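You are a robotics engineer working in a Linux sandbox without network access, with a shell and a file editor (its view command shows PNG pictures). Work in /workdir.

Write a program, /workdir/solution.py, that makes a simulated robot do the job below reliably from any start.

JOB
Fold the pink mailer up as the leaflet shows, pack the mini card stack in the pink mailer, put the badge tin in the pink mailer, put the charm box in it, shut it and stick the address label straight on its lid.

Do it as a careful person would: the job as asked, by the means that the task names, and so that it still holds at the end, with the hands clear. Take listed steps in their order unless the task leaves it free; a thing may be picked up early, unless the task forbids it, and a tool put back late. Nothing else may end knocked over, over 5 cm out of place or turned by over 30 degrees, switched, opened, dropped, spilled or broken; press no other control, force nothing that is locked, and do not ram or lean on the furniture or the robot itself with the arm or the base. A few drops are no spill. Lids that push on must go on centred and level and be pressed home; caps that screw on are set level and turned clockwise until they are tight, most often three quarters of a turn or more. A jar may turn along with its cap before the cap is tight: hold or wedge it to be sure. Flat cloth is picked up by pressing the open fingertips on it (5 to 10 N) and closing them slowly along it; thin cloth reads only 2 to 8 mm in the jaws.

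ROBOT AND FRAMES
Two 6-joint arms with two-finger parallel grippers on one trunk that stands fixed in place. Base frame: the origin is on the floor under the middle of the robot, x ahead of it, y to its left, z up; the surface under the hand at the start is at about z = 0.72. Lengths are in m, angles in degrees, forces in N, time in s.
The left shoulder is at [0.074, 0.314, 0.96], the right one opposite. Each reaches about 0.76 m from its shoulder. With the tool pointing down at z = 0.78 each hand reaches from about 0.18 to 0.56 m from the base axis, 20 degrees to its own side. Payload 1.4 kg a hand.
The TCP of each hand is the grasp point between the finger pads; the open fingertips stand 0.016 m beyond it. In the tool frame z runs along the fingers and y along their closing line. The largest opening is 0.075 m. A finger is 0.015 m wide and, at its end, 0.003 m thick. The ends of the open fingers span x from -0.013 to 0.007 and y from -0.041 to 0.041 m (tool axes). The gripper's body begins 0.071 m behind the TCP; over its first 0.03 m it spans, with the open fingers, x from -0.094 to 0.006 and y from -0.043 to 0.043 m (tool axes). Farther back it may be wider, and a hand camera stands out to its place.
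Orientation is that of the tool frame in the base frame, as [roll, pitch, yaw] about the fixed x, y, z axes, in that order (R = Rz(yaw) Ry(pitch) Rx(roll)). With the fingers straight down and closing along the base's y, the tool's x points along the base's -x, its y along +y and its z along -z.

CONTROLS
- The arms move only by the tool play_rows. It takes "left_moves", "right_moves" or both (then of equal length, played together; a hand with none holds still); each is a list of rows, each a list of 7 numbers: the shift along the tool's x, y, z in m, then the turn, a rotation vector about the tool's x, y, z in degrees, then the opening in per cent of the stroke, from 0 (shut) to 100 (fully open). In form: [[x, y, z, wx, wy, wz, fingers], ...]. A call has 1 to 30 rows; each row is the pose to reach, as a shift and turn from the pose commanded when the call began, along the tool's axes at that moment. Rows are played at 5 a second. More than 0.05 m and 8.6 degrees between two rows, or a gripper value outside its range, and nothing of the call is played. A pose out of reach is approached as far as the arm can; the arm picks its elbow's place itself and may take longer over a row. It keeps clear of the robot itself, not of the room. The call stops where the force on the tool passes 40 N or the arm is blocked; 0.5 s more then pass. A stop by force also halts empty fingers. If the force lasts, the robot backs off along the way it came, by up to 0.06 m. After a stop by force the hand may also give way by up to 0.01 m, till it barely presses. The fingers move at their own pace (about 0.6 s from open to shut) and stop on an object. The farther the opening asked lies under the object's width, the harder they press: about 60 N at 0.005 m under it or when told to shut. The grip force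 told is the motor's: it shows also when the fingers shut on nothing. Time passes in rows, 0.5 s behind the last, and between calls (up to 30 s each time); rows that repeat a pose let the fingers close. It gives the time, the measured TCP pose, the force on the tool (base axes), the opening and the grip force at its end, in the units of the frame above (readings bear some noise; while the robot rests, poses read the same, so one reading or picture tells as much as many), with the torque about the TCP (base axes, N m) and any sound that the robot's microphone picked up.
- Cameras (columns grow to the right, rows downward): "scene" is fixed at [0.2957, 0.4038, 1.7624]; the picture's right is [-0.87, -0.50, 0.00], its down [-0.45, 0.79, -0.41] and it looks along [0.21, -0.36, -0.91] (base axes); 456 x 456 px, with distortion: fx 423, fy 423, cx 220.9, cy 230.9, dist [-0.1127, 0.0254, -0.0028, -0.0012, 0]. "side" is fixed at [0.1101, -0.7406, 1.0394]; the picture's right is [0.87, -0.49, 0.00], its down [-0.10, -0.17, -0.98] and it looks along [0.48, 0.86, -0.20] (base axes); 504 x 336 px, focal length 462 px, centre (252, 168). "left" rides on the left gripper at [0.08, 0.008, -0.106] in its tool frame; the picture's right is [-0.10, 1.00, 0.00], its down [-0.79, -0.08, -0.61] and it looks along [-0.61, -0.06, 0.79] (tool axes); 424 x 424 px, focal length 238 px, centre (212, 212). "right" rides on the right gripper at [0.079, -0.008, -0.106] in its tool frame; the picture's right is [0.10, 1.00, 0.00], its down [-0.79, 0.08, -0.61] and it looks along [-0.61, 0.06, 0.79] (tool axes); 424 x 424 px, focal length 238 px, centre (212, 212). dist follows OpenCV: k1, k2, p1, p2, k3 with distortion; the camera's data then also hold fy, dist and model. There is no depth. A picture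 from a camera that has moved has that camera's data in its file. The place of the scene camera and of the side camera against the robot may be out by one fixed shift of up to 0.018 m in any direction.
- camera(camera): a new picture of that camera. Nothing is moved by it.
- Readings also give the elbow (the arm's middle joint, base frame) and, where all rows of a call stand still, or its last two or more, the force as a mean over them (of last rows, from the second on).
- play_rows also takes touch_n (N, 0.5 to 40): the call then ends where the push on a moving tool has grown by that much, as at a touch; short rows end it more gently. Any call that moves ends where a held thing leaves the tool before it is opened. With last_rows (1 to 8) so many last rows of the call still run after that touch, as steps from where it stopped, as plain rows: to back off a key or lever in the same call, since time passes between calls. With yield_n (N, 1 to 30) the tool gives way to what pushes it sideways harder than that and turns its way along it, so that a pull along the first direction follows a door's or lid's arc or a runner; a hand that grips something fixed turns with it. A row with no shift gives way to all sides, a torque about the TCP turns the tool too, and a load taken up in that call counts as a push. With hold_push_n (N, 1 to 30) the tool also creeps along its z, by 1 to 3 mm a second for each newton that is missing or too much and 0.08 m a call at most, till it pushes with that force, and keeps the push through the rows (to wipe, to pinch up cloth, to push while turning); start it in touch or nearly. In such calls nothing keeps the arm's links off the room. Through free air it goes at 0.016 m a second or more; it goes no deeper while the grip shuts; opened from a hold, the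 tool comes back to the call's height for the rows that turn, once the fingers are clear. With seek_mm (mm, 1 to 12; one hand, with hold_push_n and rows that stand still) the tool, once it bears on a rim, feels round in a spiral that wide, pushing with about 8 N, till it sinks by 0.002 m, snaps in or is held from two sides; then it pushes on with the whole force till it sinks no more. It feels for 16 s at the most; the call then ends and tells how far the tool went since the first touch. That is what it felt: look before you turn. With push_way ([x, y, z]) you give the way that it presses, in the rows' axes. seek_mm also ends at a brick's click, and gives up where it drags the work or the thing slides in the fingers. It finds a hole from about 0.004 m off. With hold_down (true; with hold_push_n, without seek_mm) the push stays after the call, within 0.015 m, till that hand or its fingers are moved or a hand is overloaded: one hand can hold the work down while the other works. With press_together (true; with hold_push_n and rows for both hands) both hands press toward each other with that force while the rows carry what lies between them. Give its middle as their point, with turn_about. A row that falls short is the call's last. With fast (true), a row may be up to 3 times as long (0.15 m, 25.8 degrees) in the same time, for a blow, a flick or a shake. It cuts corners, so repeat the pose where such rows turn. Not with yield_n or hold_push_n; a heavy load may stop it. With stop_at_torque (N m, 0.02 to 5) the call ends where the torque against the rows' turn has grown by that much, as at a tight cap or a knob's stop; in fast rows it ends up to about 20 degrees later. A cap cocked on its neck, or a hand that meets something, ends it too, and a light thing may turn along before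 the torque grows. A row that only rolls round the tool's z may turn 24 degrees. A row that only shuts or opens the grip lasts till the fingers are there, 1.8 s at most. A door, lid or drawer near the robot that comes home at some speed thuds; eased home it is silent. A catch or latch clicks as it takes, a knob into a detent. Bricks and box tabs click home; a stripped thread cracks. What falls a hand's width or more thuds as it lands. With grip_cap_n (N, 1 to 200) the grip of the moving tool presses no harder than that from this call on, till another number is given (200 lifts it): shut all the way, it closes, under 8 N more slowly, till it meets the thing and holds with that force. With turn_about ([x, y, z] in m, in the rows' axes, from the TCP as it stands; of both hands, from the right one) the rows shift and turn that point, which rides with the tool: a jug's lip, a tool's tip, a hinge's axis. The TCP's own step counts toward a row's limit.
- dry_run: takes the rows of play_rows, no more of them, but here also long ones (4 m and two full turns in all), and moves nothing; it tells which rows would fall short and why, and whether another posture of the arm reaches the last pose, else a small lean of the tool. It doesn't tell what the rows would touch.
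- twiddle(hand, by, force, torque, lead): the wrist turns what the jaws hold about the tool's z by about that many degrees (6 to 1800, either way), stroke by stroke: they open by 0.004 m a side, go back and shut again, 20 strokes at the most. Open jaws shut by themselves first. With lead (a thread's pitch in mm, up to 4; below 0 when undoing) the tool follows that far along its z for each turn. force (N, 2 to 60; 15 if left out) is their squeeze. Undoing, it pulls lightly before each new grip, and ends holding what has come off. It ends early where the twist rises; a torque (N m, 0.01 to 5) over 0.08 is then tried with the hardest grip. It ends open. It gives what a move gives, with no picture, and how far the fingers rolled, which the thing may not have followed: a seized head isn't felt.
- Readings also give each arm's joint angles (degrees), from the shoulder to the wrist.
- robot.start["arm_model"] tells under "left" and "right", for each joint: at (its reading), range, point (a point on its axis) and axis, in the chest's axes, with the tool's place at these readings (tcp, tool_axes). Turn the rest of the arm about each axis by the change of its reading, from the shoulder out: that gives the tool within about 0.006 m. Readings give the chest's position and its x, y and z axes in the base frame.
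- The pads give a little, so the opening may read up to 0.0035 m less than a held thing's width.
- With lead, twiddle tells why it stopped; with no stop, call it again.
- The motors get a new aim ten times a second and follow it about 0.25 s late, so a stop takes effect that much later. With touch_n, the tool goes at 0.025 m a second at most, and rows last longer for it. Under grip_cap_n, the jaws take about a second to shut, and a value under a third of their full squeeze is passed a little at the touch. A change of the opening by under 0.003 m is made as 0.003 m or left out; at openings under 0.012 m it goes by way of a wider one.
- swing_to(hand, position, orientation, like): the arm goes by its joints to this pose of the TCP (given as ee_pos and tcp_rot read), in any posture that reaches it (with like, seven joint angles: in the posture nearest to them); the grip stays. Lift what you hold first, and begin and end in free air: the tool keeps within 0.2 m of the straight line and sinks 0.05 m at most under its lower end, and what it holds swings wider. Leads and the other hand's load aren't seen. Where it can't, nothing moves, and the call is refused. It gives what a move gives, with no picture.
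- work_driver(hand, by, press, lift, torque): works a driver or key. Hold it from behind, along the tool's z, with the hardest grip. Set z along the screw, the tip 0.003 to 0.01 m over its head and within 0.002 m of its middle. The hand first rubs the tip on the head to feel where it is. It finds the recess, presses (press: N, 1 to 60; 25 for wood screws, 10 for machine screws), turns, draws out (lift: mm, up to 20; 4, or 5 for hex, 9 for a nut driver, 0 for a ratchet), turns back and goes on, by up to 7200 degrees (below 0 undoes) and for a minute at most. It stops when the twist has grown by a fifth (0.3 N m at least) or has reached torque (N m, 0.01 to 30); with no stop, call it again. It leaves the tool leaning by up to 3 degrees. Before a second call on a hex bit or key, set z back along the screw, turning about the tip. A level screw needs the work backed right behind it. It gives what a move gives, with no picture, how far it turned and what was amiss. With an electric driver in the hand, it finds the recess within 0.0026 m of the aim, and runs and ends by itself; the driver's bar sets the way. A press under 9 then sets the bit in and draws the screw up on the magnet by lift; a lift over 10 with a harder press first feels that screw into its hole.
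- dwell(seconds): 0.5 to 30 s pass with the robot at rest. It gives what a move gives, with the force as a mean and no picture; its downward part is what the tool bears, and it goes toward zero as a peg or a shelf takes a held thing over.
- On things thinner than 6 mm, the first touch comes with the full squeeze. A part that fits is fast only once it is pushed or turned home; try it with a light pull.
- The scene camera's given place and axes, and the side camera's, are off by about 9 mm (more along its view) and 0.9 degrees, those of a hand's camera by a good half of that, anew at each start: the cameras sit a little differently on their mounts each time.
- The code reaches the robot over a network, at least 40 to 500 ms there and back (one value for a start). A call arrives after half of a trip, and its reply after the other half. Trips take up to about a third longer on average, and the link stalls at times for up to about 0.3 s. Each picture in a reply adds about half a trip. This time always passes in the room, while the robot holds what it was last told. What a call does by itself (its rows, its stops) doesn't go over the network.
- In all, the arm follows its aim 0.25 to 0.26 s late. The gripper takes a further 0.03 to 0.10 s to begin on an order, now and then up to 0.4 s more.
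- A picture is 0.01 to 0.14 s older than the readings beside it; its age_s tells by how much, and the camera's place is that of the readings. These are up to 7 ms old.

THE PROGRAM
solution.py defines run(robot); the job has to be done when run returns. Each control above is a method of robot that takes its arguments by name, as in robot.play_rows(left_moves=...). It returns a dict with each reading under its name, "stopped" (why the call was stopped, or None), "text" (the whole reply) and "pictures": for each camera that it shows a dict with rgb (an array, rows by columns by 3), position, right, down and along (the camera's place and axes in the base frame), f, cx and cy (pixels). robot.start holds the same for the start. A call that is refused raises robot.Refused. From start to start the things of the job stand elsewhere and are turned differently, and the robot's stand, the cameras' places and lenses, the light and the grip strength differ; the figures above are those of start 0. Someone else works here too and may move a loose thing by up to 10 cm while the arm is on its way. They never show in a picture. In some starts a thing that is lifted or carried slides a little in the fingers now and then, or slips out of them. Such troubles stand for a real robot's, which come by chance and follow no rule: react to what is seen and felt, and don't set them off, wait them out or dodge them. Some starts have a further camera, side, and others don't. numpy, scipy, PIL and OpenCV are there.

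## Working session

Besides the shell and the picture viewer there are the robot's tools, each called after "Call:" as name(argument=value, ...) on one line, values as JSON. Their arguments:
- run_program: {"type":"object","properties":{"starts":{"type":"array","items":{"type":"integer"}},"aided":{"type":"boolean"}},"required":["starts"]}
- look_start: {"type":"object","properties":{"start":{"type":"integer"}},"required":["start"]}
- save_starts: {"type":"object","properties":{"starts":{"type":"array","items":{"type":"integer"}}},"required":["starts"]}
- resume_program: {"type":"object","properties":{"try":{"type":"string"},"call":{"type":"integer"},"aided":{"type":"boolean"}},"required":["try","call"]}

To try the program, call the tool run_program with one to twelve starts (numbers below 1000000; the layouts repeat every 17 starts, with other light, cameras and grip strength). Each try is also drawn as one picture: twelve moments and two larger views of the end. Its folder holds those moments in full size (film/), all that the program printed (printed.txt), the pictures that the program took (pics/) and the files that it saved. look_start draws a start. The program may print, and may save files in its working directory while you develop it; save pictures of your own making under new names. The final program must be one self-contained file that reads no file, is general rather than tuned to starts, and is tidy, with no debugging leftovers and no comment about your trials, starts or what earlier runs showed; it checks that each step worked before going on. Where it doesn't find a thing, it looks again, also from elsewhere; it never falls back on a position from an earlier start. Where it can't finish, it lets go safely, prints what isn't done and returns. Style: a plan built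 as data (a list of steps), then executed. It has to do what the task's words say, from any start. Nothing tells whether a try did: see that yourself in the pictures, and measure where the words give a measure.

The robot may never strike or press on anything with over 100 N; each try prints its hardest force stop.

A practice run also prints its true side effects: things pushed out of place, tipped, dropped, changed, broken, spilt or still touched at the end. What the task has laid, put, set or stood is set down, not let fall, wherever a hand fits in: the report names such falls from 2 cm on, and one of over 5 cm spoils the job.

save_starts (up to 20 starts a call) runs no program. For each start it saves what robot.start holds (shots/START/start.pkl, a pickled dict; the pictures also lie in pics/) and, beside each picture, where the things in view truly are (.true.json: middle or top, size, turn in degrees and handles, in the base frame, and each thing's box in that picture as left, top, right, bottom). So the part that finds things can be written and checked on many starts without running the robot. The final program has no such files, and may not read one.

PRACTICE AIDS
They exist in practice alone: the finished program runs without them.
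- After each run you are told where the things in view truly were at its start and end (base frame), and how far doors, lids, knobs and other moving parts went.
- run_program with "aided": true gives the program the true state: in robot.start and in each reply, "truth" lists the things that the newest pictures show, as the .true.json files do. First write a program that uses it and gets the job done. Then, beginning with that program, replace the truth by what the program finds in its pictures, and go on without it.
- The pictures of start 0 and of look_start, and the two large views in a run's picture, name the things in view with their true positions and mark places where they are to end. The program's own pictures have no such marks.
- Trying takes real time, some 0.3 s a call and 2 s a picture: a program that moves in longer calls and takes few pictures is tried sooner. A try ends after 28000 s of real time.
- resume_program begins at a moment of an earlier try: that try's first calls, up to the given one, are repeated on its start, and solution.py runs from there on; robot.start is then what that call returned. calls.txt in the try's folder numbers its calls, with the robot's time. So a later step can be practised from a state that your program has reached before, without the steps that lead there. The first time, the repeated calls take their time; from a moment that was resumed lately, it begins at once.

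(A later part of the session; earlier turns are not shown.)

```bash
cd /workdir && wc -l src/*.py && cat src/a_geom.py src/b_arm.py
```

```text
  205 src/a_geom.py
  149 src/b_arm.py
  269 src/c_cell.py
  358 src/d_see.py
   88 src/e_things.py
  511 src/f_fold.py
   32 src/h_label.py
  133 src/x_dev.py
    9 src/y1.py
   18 src/y2.py
   39 src/y3.py
 1811 total
"""Fold the pink mailer, pack it, shut it and label it.

Lengths are in millimetres, angles in degrees, forces in newtons; poses are 4 x 4 matrices.
The mailer's own frame has x toward the lid, y to the left and z up from the table.
"""
from collections import namedtuple
from contextlib import suppress

import cv2
import numpy as np
from scipy.ndimage import map_coordinates
from scipy.optimize import least_squares
from scipy.spatial.transform import Rotation

TABLE = 720.0
CARD = 3.0
LEFT, RIGHT = 1, -1
FRONT, BACK = -1, 1
SIDE = {LEFT: "left", RIGHT: "right"}
END = {FRONT: "front", BACK: "back"}


class Trouble(Exception):
    """A step could not be carried out or did not have its effect."""


class OutOfReach(Trouble):
    """The robot ended a move to keep clear of itself or of a joint's end."""


# ---------------------------------------------------------------- geometry

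def vec(*values):
    return np.array(values, float)


def sin(angle):
    return np.sin(np.radians(angle))


def cos(angle):
    return np.cos(np.radians(angle))


def atan(y, x):
    return np.degrees(np.arctan2(y, x))


def wrap(angle, period=360):
    return (angle + period / 2) % period - period / 2


def unit(v):
    return v / np.linalg.norm(v, axis=-1, keepdims=True)


def turn(axis, angle):
    """Rotation(s) about the x (0), y (1) or z (2) axis."""
    i, j = (axis + 1) % 3, (axis + 2) % 3
    pose = np.tile(np.eye(4), np.shape(angle) + (1, 1))
    pose[..., i, i] = pose[..., j, j] = cos(angle)
    pose[..., j, i] = sin(angle)
    pose[..., i, j] = -sin(angle)
    return pose


def shift(x=0.0, y=0.0, z=0.0):
    pose = np.tile(np.eye(4), np.broadcast(x, y, z).shape + (1, 1))
    pose[..., 0, 3], pose[..., 1, 3], pose[..., 2, 3] = x, y, z
    return pose


def pose_of(six):
    """Pose from a shift and a rotation vector."""
    pose = shift(*six[:3])
    pose[:3, :3] = Rotation.from_rotvec(six[3:], degrees=True).as_matrix()
    return pose


def six_of(pose):
    return np.r_[pose[:3, 3], Rotation.from_matrix(pose[:3, :3]).as_rotvec(degrees=True)]


def apply(pose, points):
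    return np.asarray(points, float) @ np.swapaxes(pose[..., :3, :3], -1, -2) + (
        pose[..., None, :3, 3] if np.ndim(points) > 1 else pose[..., :3, 3])


def about(point, rotation):
    return shift(*point) @ rotation @ shift(*-np.asarray(point, float))


def flat_pose(x, y, heading, z=TABLE):
    return shift(x, y, z) @ turn(2, heading)


def camera_pose(picture):
    pose = shift(*1000 * np.array(picture["position"]))
    pose[:3, :3] = Rotation.from_matrix(np.transpose([picture["right"], picture["down"], picture["along"]])).as_matrix()
    return pose


def heading_of(pose):
    return atan(pose[1, 0], pose[0, 0])


def attitude(fin, toward=0.0, lean=0.0):
    """Fingers down with the gripper's body toward `fin`, then tipped by `lean` toward `toward`."""
    return turn(2, toward) @ turn(1, -np.asarray(lean)) @ turn(2, np.subtract(fin, toward)) @ turn(1, 180)


def grid(*ranges):
    """All combinations of the given values, one array for each range."""
    return [a.ravel() for a in np.meshgrid(*[np.asarray(r, float) for r in ranges], indexing="ij")]


inv = np.linalg.inv


# ---------------------------------------------------------------- the mailer

Panel = namedtuple("Panel", "parent hinge outline")
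HALF_DEPTH, WALL_HEIGHT, LID_DEPTH = 51.5, 63.3, 99.8
EAR_HINGE, OUTER_HINGE, WING_HINGE = 84.9, 88.25, 77.3
CHAIN_END = 218.6


def mailer_panels():
    """Each panel's hinge on its parent, and its outline (out from the hinge, along the hinge)."""
    def strip(length, near, far=None):
        return [(0, -near), (length, -(far or near)), (length, far or near), (0, near)]

    def mirrored(outline, sign):
        return [(u, sign * v) for u, v in outline][::sign]

    ear = [(0, 3.3), (43, 3.3), (47, 7), (47, 44.8), (21.2, 59.7), (0, 59.7)]
    wing = [(0, 0.8), (12, 5.4), (24, 11.2), (38, 23.6), (53.4, 43.6), (53.4, 73.3), (0, 92.5)]
    tuck = [(0, -72.5), (38.5, -72.5), (50.5, -67.5), (55.5, -55.5), (55.5, 55.5), (50.5, 67.5), (38.5, 72.5), (0, 72.5)]
    table = [
        ("base", None, (0, 0, 0), [(u - HALF_DEPTH, v) for u, v in strip(2 * HALF_DEPTH, OUTER_HINGE)]),
        ("front wall", "base", (-HALF_DEPTH, 0, 180), strip(62.5, EAR_HINGE)),
        ("back wall", "base", (HALF_DEPTH, 0, 0), strip(WALL_HEIGHT, EAR_HINGE)),
        ("lid", "back wall", (WALL_HEIGHT, 0, 0), strip(LID_DEPTH, WING_HINGE)),
        ("tuck flap", "lid", (LID_DEPTH, 0, 0), tuck)]
    for s, side in SIDE.items():
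        table += [(f"{side} {end} ear", f"{end} wall", (0, e * s * EAR_HINGE, e * s * 90), mirrored(ear, -e * s))
                  for e, end in END.items()]
        table += [
            (f"{side} outer wall", "base", (0, s * OUTER_HINGE, s * 90), strip(63, 53)),
            (f"{side} wall top", f"{side} outer wall", (63, 0, 0), strip(7, 49)),
            (f"{side} inner wall", f"{side} wall top", (7, 0, 0), strip(60.4, 49, 46)),
            (f"{side} lid wing", "lid", (0, s * WING_HINGE, s * 90), mirrored(wing, -s))]
    return {name: Panel(parent, flat_pose(*hinge, z=0 if parent else CARD / 2), np.array(outline, float))
            for name, parent, hinge, outline in table}


PANELS = mailer_panels()


def beside(panel, points):
    """How far points, given in a panel's frame, lie outside its outline."""
    outline = PANELS[panel].outline
    normals = unit(np.roll(outline, -1, 0) - outline)[:, ::-1] * (1, -1)
    return (points[..., :2] @ normals.T - (normals * outline).sum(1)).max(-1)


class Mailer:
    """Where the mailer stands and how far each of its hinges is folded."""

    def __init__(self, pose, angles=None):
        self.pose = pose
        self.angles = {**dict.fromkeys(PANELS, 0.0), **(angles or {})}

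    def folded(self, angles, pose=None):
        return Mailer(self.pose if pose is None else pose, {**self.angles, **angles})

    def frames(self):
        frames = {None: self.pose}
        for name, panel in PANELS.items():
            frames[name] = frames[panel.parent] @ panel.hinge @ turn(1, -self.angles[name])
        del frames[None]
        return frames

    def point(self, panel, out, along, above=0.0):
        """A point given on a panel; `above` counts from the card's middle toward its inner face."""
        return apply(self.frames()[panel], vec(out, along, above))

    def distance(self, points, without=()):
        nearest = np.full(points.shape[:-1], np.inf)
        for name, frame in self.frames().items():
            if name not in without:
                local = (points - frame[:3, 3]) @ frame[:3, :3]
                nearest = np.minimum(nearest, np.hypot(np.maximum(beside(name, local), 0), local[..., 2]))
        return nearest - CARD / 2


class Block:
    """An upright box that the arms have to keep clear of."""

    def __init__(self, pose, size):
        self.pose, self.size = pose, np.asarray(size, float)

    def distance(self, points):
        beyond = np.abs((points - self.pose[:3, 3]) @ self.pose[:3, :3]) - self.size / 2
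        return np.linalg.norm(np.maximum(beyond, 0), axis=-1) + np.minimum(beyond.max(-1), 0)
# ---------------------------------------------------------------- the arms

JOINTS = [0, 1, 3, 4, 5, 6]
JOINT_RANGE = np.array([[-148, -88, 2, -88, 2, -118], [173, 118, 175, 88, 178, 118]], float)
JOINT_STIFFNESS = vec(80, 80, 80, 20, 20, 20) * 1000 * np.pi / 180
JOINT_FRICTION = vec(0.27, 0.68, 0.42, 0.4, 0.5, 0.4)
JOINT_SAG = vec(0, 0.025, 0.076, 0.464, 0.229, 0) / 1000
JOINT_PLAY = vec(0, 0.12, 0.08, 0.15, 0.33, 0)
UPPER_ARM, FOREARM, WRIST, TOOL = vec(0, 0, 264), vec(245, 0, 60), vec(74, 0, 0), vec(44, 0, 166.4)
OPEN = 75.0
FINGERTIP = vec(1, 0, 16)
BEAM = Block(shift(55, 0, 825), (215, 800, 68))

FREE = np.zeros(6)
Way = namedtuple("Way", "pose grip force", defaults=(None, FREE))


def wrench(force, offset=(0, 0, 0)):
    """A force that acts this far from the middle of the fingertips, and its moment about that."""
    return np.concatenate(np.broadcast_arrays(force, np.cross(offset, force)), -1)


def gripper_balls(opening, side):
    """Centres and radii of balls that fill the gripper."""
    finger = [(5.5 - 0.14 * h, 16 - h, 1.5 + 0.14 * h) for h in (2, 6, 10.5, 16, 22.5, 30, 39, 50, 63)]
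    finger += [(-4.5, 14, 1.6), (-12, 2, 2), (-20, -12, 2.5), (-28, -25, 3), (-52, -37, 3), (-80, -46, 3), (-90, -53, 4),
               (-14, -25, 5), (-25, -40, 7), (-50, -49, 6)]
    balls = [(x, s * (opening / 2 + r), z, r) for x, z, r in finger for s in (1, -1)]
    balls += [(x, y, -69, 15) for x in (-7, -32, -56, -81) for y in (-30, 0, 30)]
    balls += [(-44, 0, -110, 31), (-44, 0, -140, 31), (10, 8 * side, -122, 8), (35, 8 * side, -118, 8),
              (60, 8 * side, -114, 8), (85, 8 * side, -111, 18)]
    balls = np.array(balls, float)
    return balls[:, :3], balls[:, 3]


ARM_BALLS = {4: vec((0, 0, 0, 33), (0, 0, 34, 33), (4, 0, 68, 32)),
             3: vec((2, -12, 2, 43), (0, 14, 0, 38), (48, 0, 58, 35), (48, 0, 0, 38)),
             2: vec((40, 0, 40, 44), (78, 0, 55, 38), (120, 0, 57, 34), (160, 0, 60, 36), (205, 0, 62, 40)),
             1: vec((0, 0, 260, 52), (0, 0, 205, 38), (0, 0, 160, 38), (0, 0, 115, 38))}
ARM_RADII = np.concatenate([balls[:, 3] for balls in ARM_BALLS.values()])
BEHIND_TIP = np.r_[FINGERTIP[2] - gripper_balls(0, 1)[0][:, 2], np.full(len(ARM_RADII), 200.0)]


class Arm:
    """One arm: its kinematics as read and as calibrated, and what it was last told."""

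    def __init__(self, side, start):
        self.side, self.name = side, SIDE[side]
        self.foot = shift(*1000 * np.add(start["chest position"], start["arm_model"][self.name]["point"][0]))
        self.foot[2, 3] = 1000 * start["chest position"][2]
        self.signs = vec(-side, 1, 1, 1, side, -side)
        self.errors = np.zeros(18)      # joint offsets, the foot's pose, the camera's pose on the tool
        self.read(start)
        self.lens = inv(self.reading) @ camera_pose(start["pictures"][self.name])
        self.command, self.aim = self.reading, self.joints
        self.grip, self.force, self.drift = min(OPEN, self.width), FREE, np.zeros(6)

    def read(self, reply):
        self.reading = shift(*1000 * np.array(reply[self.name + "_ee_pos"]))
        self.reading[:3, :3] = Rotation.from_euler("xyz", reply[self.name + "_tcp_rot"], degrees=True).as_matrix()
        self.joints = self.inverse(self.reading)[0]
        self.width = 1000 * reply[self.name + "_grip_width"]
        self.load = np.array(reply[self.name + "_contact_force"])

    def links(self, joints):
        """Frames of the six links and of the tool, as the motors reckon them."""
        a = np.moveaxis((joints - vec(0, 0, 90, 0, 90, 0)) * self.signs, -1, 0)
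        frames = [self.foot @ turn(2, a[0])]
        for offset, axis, angle in zip((vec(20, 0, 0), UPPER_ARM, FOREARM, WRIST, np.zeros(3)), (1, 1, 1, 2, 0), a[1:]):
            frames.append(frames[-1] @ shift(*offset) @ turn(axis, angle))
        return frames + [frames[-1] @ turn(1, 90) @ shift(*TOOL)]

    def inverse(self, pose):
        """Joint angles for tool poses as the motors reckon them, and how far these stay inside the arm's range."""
        wrist = inv(self.foot) @ pose @ shift(*-TOOL) @ turn(1, -90)
        swing = atan(wrist[..., 1, 3], wrist[..., 0, 3])
        m = turn(2, -swing) @ wrist
        pitch = atan(-m[..., 2, 0], m[..., 0, 0])
        pitch = np.where(pitch < -120, pitch + 360, pitch)
        out, up = m[..., 0, 3] - 20 - WRIST[0] * cos(pitch), m[..., 2, 3] + WRIST[0] * sin(pitch)
        upper, fore, span = UPPER_ARM[2], np.linalg.norm(FOREARM), np.hypot(out, up)
        bend = np.degrees(np.arccos(np.clip((span ** 2 - upper ** 2 - fore ** 2) / (2 * upper * fore), -1, 1)))
        shoulder = atan(out, up) - atan(fore * sin(bend), upper + fore * cos(bend))
        elbow = bend - atan(FOREARM[0], FOREARM[2])
        joints = np.stack([swing, shoulder, elbow, pitch - shoulder - elbow,
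                           np.degrees(np.arcsin(np.clip(m[..., 1, 0], -1, 1))), atan(-m[..., 1, 2], m[..., 1, 1])], -1)
        joints = joints * self.signs + vec(0, 0, 90, 0, 90, 0)
        room = np.minimum(joints - JOINT_RANGE[0], JOINT_RANGE[1] - joints)
        room[..., 4] -= 12
        return joints, np.minimum(room.min(-1), np.minimum(bend - 18, (upper + fore - span) / 2))

    def torques(self, frames, point, force, first=6):
        """Joint torques of a force and moment at a point that the joints before `first` carry."""
        arms = np.stack([f[..., :3, 3] for f in frames[:6]], -2)
        axes = np.stack([f[..., :3, axis] for f, axis in zip(frames, (2, 1, 1, 1, 2, 0))], -2)
        moments = np.cross(point[..., None, :] - arms, force[..., None, :3]) + force[..., None, 3:]
        return (axes * moments).sum(-1) * self.signs * (np.arange(6) < first)

    def sag(self, joints, force=FREE):
        """How far the links hang off their motors under their own weight while the tool pushes with this force."""
        f = self.links(joints)
        masses = [(1, UPPER_ARM / 2, 1.3), (2, FOREARM / 2, 0.9), (3, WRIST / 2, 0.45),
                  (6, vec(-44, 0, -170), 0.35), (6, vec(-35, 0, -90), 0.6)]
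        weight = sum(self.torques(f, apply(f[i], at), wrench(vec(0, 0, -9.81 * kg)), min(i + 1, 6)) for i, at, kg in masses)
        weight = weight - self.torques(f, apply(f[6], FINGERTIP), force)
        return JOINT_SAG * weight + JOINT_PLAY * np.tanh(weight / 100)

    def mounting(self):
        return self.foot @ pose_of(self.errors[6:12]) @ inv(self.foot)

    def true_lens(self):
        return shift(*self.errors[12:15]) @ self.lens @ pose_of(np.r_[0, 0, 0, self.errors[15:]])

    def true_links(self, joints, force=FREE):
        return [self.mounting() @ f for f in self.links(joints + self.errors[:6] + self.sag(joints, force))]

    def solve(self, pose):
        """Motor angles that truly bring the tool to these poses, and their room to the limits."""
        joints, room = self.inverse(inv(self.mounting()) @ pose)
        joints = joints - self.errors[:6] - self.sag(joints)
        return joints, np.minimum(room, np.minimum(joints - JOINT_RANGE[0], JOINT_RANGE[1] - joints).min(-1))

    @property
    def pose(self):
        return self.true_links(self.joints, self.force)[-1]

    @property
    def target(self):
        return self.true_links(self.aim)[-1]

    def balls(self, links, opening):
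        centres, radii = gripper_balls(opening, self.side)
        parts = [apply(links[6], centres)] + [apply(links[i], balls[:, :3]) for i, balls in ARM_BALLS.items()]
        return np.concatenate(parts, -2), np.r_[radii, ARM_RADII]

    def strained(self, joints, force):
        """The motors' aim that makes the soft joints stand at these angles and push with this force."""
        if not np.any(force):
            return joints
        frames = self.links(joints)
        bend = self.torques(frames, apply(frames[6], FINGERTIP), force) / JOINT_STIFFNESS
        return joints + bend + self.sag(joints) - self.sag(joints, force)

    def compensated(self, joints, force):
        """The pose to command for these angles and this force, with a lead for the joints' friction."""
        self.drift = np.clip(self.drift + (joints - self.aim) / 0.15, -1, 1)
        self.aim, self.force = joints, force
        aim = self.strained(joints, force) + JOINT_FRICTION * self.drift
        return self.links(np.clip(aim, JOINT_RANGE[0] + 0.5, JOINT_RANGE[1] - 0.5))[-1]
```

```bash
cd /workdir && cat src/c_cell.py
```

```text
# ---------------------------------------------------------------- moving

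Stage = namedtuple("Stage", "poses opening mailer touches cost force other", defaults=((), 0.0, FREE, None))
ALONE = ()
ATTITUDES = np.concatenate([attitude(*grid(range(0, 360, 20), np.arange(count) * 360 / count, [lean]))
                            for lean, count in ((0, 1), (12, 6), (24, 12), (36, 16), (48, 18), (60, 22), (70, 24), (80, 24))])
UP = vec(0, 0, 1)
PARK = {s: shift(270, s * 520, 950) @ attitude(s * 20) for s in SIDE}


def pick(stage, index):
    """A stage reduced to some of its variants."""
    return stage._replace(**{field: np.asarray(getattr(stage, field))[index] for field, depth in (("poses", 2), ("cost", 0), ("force", 1))
                             if np.ndim(getattr(stage, field)) > depth})


def picks(stages, indices):
    return [pick(stage, index) for stage, index in zip(stages, indices)]


def ways_of(stages):
    return [Way(stage.poses, stage.opening, stage.force) for stage in stages]


def placed(attitudes, point, tool_point=FINGERTIP):
    """Tool poses with these attitudes that put a point of the tool at a point of the room."""
    poses = np.array(attitudes)
    poses[..., :3, 3] = point - poses[..., :3, :3] @ tool_point
    return poses


def apart(points, centres, radii):
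    """How far each point lies from the nearest of some balls."""
    squares = (points ** 2).sum(-1)[..., None] + (centres ** 2).sum(-1) - 2 * points @ centres.T
    return (np.sqrt(np.abs(squares)) - radii).min(-1)


class Cell:
    """The robot and what is known of the things round it."""

    def __init__(self, robot):
        self.robot = robot
        self.arms = {side: Arm(side, robot.start) for side in SIDE}
        self.mailer = None
        self.blocks = {}        # what the arms keep clear of
        self.places = {}        # where the other things were last seen
        self.casts = {}         # each camera's colour cast
        self.scene_error = np.zeros(6)
        self.sounds = []
        self.effort = 0.0       # what speaks against the move that was planned last
        self.caution = 0.0      # added to the distance that the arms keep from the robot itself

    def call(self, control, **arguments):
        reply = getattr(self.robot, control)(**arguments)
        if "time_s" in reply:
            for arm in self.arms.values():
                arm.read(reply)
        self.sounds += [reply["sound"]] if reply.get("sound") else []
        return reply

    def wait(self, seconds):
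        self.call("dwell", seconds=seconds)

    def anchor(self, side):
        """Make the commanded pose the one where the hand is, after a call that did not run to its end."""
        arm = self.arms[side]
        arm.command, arm.aim, arm.force, arm.drift = arm.reading, arm.joints, FREE, np.zeros(6)
        try:
            self.call("swing_to", hand=arm.name, position=(arm.command[:3, 3] / 1000).tolist(),
                      orientation=Rotation.from_matrix(arm.command[:3, :3]).as_euler("xyz", degrees=True).tolist())
        except self.robot.Refused:
            pass

    def play(self, tracks, **options):
        """Play, for one hand or both, lists of (joint angles, opening, force)."""
        count = max(map(len, tracks.values()))
        limit = vec(49, 8.4) * (3 if options.get("fast") else 1)
        last = {side: self.arms[side].command for side in tracks}
        rows = []
        for i in range(count):
            steps, grips = {}, {}
            for side, track in tracks.items():
                joints, grips[side], force = track[min(i, len(track) - 1)]
                steps[side] = six_of(inv(last[side]) @ self.arms[side].compensated(joints, force))
            parts = int(max(np.linalg.norm(s.reshape(2, 3), axis=1) @ np.diag(1 / limit) @ e for s in steps.values() for e in np.eye(2))) + 1
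            rows += [{side: (last[side] @ pose_of(steps[side] * (k + 1) / parts), grips[side]) for side in tracks} for k in range(parts)]
            last = {side: pose for side, (pose, _) in rows[-1].items()}
        for chunk in (rows[i:i + 30] for i in range(0, len(rows), 30)):
            moves = {}
            for side in tracks:
                arm = self.arms[side]
                moves[arm.name + "_moves"] = [[*(six_of(inv(arm.command) @ row[side][0]) / (1000, 1000, 1000, 1, 1, 1)).tolist(),
                                               float(row[side][1] * 100 / OPEN)] for row in chunk]
            reply = self.call("play_rows", **moves, **options)
            for side, (pose, grip) in chunk[-1].items():
                self.arms[side].command, self.arms[side].grip = pose, grip
            if reply["stopped"] or any("out of reach" in key for key in reply):
                for side in tracks:
                    self.anchor(side)
                if reply["stopped"]:
                    raise Trouble(f"a move ended early ({reply['stopped']})")
                self.caution = min(self.caution + 10, 30)
                raise OutOfReach("a move fell short")

    def track(self, side, ways, pace, after=()):
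        """Rows along straight lines through the ways, `pace` millimetres apart at most, from here or after other rows."""
        arm = self.arms[side]
        joints, grip, force = after[-1] if after else (arm.aim, arm.grip, arm.force)
        pose, rows = arm.true_links(joints)[-1], []
        for way in ways:
            goal = pose if way.pose is None else way.pose
            step = six_of(shift(*-FINGERTIP) @ inv(pose) @ goal @ shift(*FINGERTIP))
            push = way.force - force
            count = int(max(np.linalg.norm(step[:3]) / pace, np.linalg.norm(step[3:]) / min(0.9 * pace, 24), np.linalg.norm(push[:3]) / 5) + 0.999) or 1
            new_grip = grip if way.grip is None else way.grip
            for share in np.arange(1, count + 1) / count:
                joints, room = arm.solve(pose @ about(FINGERTIP, pose_of(step * share)))
                if room < -3:
                    raise Trouble(f"the {arm.name} hand cannot reach along its way")
                rows.append((joints, new_grip if new_grip < grip else grip + (new_grip - grip) * share, force + push * share))
            pose, grip, force = goal, new_grip, force + push
        return rows

    def move(self, side, *ways, pace=10, rest=0, **options):
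        rows = self.track(side, ways, pace)
        self.play({side: rows + rows[-1:] * rest}, **options)

    def margins(self, side, joints, stage, at_least=-np.inf):
        """By how much the arm keeps the distance that it should from each thing, for one posture or several."""
        arm, other = self.arms[side], self.arms[-side]
        centres, radii = arm.balls(arm.true_links(joints), stage.opening)
        aimed = arm.balls(arm.links(arm.strained(joints, stage.force)), stage.opening)[0]
        gaps = {"table": (centres[..., 2] - TABLE, np.clip(0.2 * (BEHIND_TIP - 30), -6, 12)),
                "beam": (np.minimum(BEAM.distance(centres), BEAM.distance(aimed) - self.caution), 16)}
        gaps.update({name: (block.distance(centres), np.clip(BEHIND_TIP / 2, 8, 22))
                     for name, block in self.blocks.items() if name not in stage.touches})
        if stage.other is not ALONE:
            theirs, opening, force = stage.other or (other.aim, other.grip, other.force)
            gaps["other arm"] = (np.minimum(apart(centres, *other.balls(other.true_links(theirs), opening)),
                                            apart(aimed, *other.balls(other.links(other.strained(theirs, force)), opening))
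                                            - self.caution), np.where(BEHIND_TIP < 200, 16, 26))
        if stage.mailer is not None:
            fingers = BEHIND_TIP < 75
            gap = np.empty(centres.shape[:-1])
            gap[..., fingers] = stage.mailer.distance(centres[..., fingers, :], stage.touches)
            gap[..., ~fingers] = stage.mailer.distance(centres[..., ~fingers, :])
            gaps["mailer"] = (gap + 7 * np.minimum(gap - radii, 0), np.clip(0.25 * (BEHIND_TIP - 14), -3, 14))
        return {name: (gap - radii - np.maximum(wanted, at_least)).min(-1) for name, (gap, wanted) in gaps.items()}

    def rate(self, side, stage):
        """Joint angles of a stage's poses, and what speaks against each of them (infinite where it is impossible)."""
        joints, room = self.arms[side].solve(stage.poses)
        cost = np.where(room > 1, stage.cost + np.maximum(9 - room, 0) ** 2 / 10, np.inf)
        if np.isfinite(cost).any():
            among = np.isfinite(cost)
            short = np.maximum(-np.array(list(self.margins(side, joints[among], pick(stage, among)).values())), 0)
            cost[among] += np.where(short.max(0) < 12, (short ** 2).sum(0) / 4, np.inf)
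        return joints, cost

    def rate_alike(self, side, stages):
        """Like `rate` for the last of some stages, but with the worst cost of the same variant in any of them."""
        solved = [self.arms[side].solve(stage.poses) for stage in stages]
        total = np.where(np.min([room for _, room in solved], axis=0) > 1, 0, np.inf)
        for (before, _), (after, _) in zip(solved, solved[1:]):
            total[np.abs(after - before).max(1) > 100] = np.inf
        for stage in stages:
            among = np.flatnonzero(np.isfinite(total))
            if len(among):
                total[among] = np.maximum(total[among], self.rate(side, pick(stage, among))[1])
        return solved[-1][0], total

    def choose(self, side, stages):
        """Of several variants of a move, each given as one pose in every stage, the one that keeps clearest."""
        return picks(stages, self.thread(side, stages, len(stages) - 1))

    def thread(self, side, stages, alike=0):
        """Which pose to take from each stage, so that the arm keeps clear and moves least on the way through them.

        The first `alike` stages take the same variant as the one that follows them.
        """
        layers, total, before = [], np.zeros(1), None
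        for stage in stages[alike:]:
            joints, cost = self.rate_alike(side, stages[:alike + 1]) if before is None else self.rate(side, stage)
            among = np.flatnonzero(np.isfinite(cost))
            if not len(among):
                raise Trouble(f"no clear way for the {SIDE[side]} hand")
            joints = joints[among]
            step = np.zeros((len(among), 1))
            if before is not None:
                step = ((joints ** 2).sum(1)[:, None] + (before ** 2).sum(1) - 2 * joints @ before.T) / 250
            sums = np.where(step < 25, step + step ** 2 / 20, np.inf) + total
            layers.append((among, sums.argmin(1)))
            total, before = sums.min(1) + cost[among], joints
            if not np.isfinite(total).any():
                raise Trouble(f"no smooth way for the {SIDE[side]} hand")
        index, chosen, self.effort = total.argmin(), [], total.min()
        for among, previous in layers[::-1]:
            chosen.insert(0, among[index])
            index = previous[index]
        return chosen[:1] * alike + chosen

    def follow(self, side, stages, **options):
        self.move(side, *ways_of(stages), **options)

    def route(self, side, goal, opening):
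        """Corners of a path, straight in the joints, that keeps clear of everything."""
        arm = self.arms[side]
        start = arm.aim

        def margins(joints):
            return np.min(list(self.margins(side, joints, Stage(None, opening, self.mailer), 14).values()), axis=0)

        def advance(a, b):
            """The share of the way from a to b that is clear; less room will do near the path's two ends."""
            shares = np.linspace(0, 1, int(np.abs(b - a).max() / 2.5) + 2)
            path = a + np.outer(shares, b - a)
            need = np.min([np.full(len(path), 4.0)] + [m - 2 + 0.4 * np.abs(path - end).max(1) for end, m in ends], axis=0)
            blocked = np.flatnonzero(margins(path) < need)
            return shares[max(blocked[0] - 2, 0)] if len(blocked) else 1.0

        def grow(tree, toward, most):
            branch = min(tree, key=lambda nodes: np.linalg.norm(nodes[-1] - toward))
            step = toward - branch[-1]
            step *= min(1, most / (np.linalg.norm(step) + 1e-6))
            share = advance(branch[-1], branch[-1] + step)
            if share:
                tree.append(branch + [branch[-1] + share * step])
            return share

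        ends = list(zip((start, goal), margins(np.array([start, goal]))))
        trees, random = ([[start]], [[goal]]), np.random.default_rng(0)
        anchors = np.array([start, goal, (start + goal) / 2, arm.solve(PARK[side])[0]])
        joined = grow(trees[0], goal, np.inf) == 1
        for i in range(1500):
            if joined:
                break
            sample = anchors[random.integers(4)] + random.normal(size=6) * random.uniform(5, 35) + vec(0, -12, 0, 0, 0, 0)
            if grow(trees[i % 2], np.clip(sample, JOINT_RANGE[0] + (5, 5, 10, 5, 15, 5), JOINT_RANGE[1] - (5, 5, 5, 5, 15, 5)), 40):
                joined = grow(trees[1 - i % 2], trees[i % 2][-1][-1], np.inf) == 1
        if not joined:
            raise Trouble(f"no free path for the {arm.name} hand")
        nodes = trees[0][-1] + trees[1][-1][-2::-1]
        corners = [nodes.pop(0)]
        while nodes:
            skipped = next((i for i in range(len(nodes) - 1, 0, -1) if advance(corners[-1], nodes[i]) == 1), 0)
            corners.append(nodes[skipped])
            nodes = nodes[skipped + 1:]
        return corners

    def travel(self, side, pose, grip=None, pace=12, tries=3):
        """Go through free air to a pose."""
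        arm = self.arms[side]
        grip = arm.grip if grip is None else grip
        corners = self.route(side, arm.solve(pose)[0], max(grip, arm.grip))
        rows = []
        for a, b in zip(corners, corners[1:]):
            count = int(np.linalg.norm((b - a) * (1.5, 1.5, 1.5, 1, 1, 0.8)) / pace) + 2
            shares = np.arange(1, count + 1) / count
            rows += [(a + (b - a) * share, grip, FREE) for share in 0.5 * shares + 0.25 * (1 - cos(180 * shares))]
        try:
            self.play({side: rows}, fast=True)
        except OutOfReach:
            if tries == 1:
                raise
            self.travel(side, pose, grip, pace, tries - 1)

    def park(self, side):
        if np.abs(self.arms[side].target - PARK[side]).max() > 5:
            self.travel(side, PARK[side])
```

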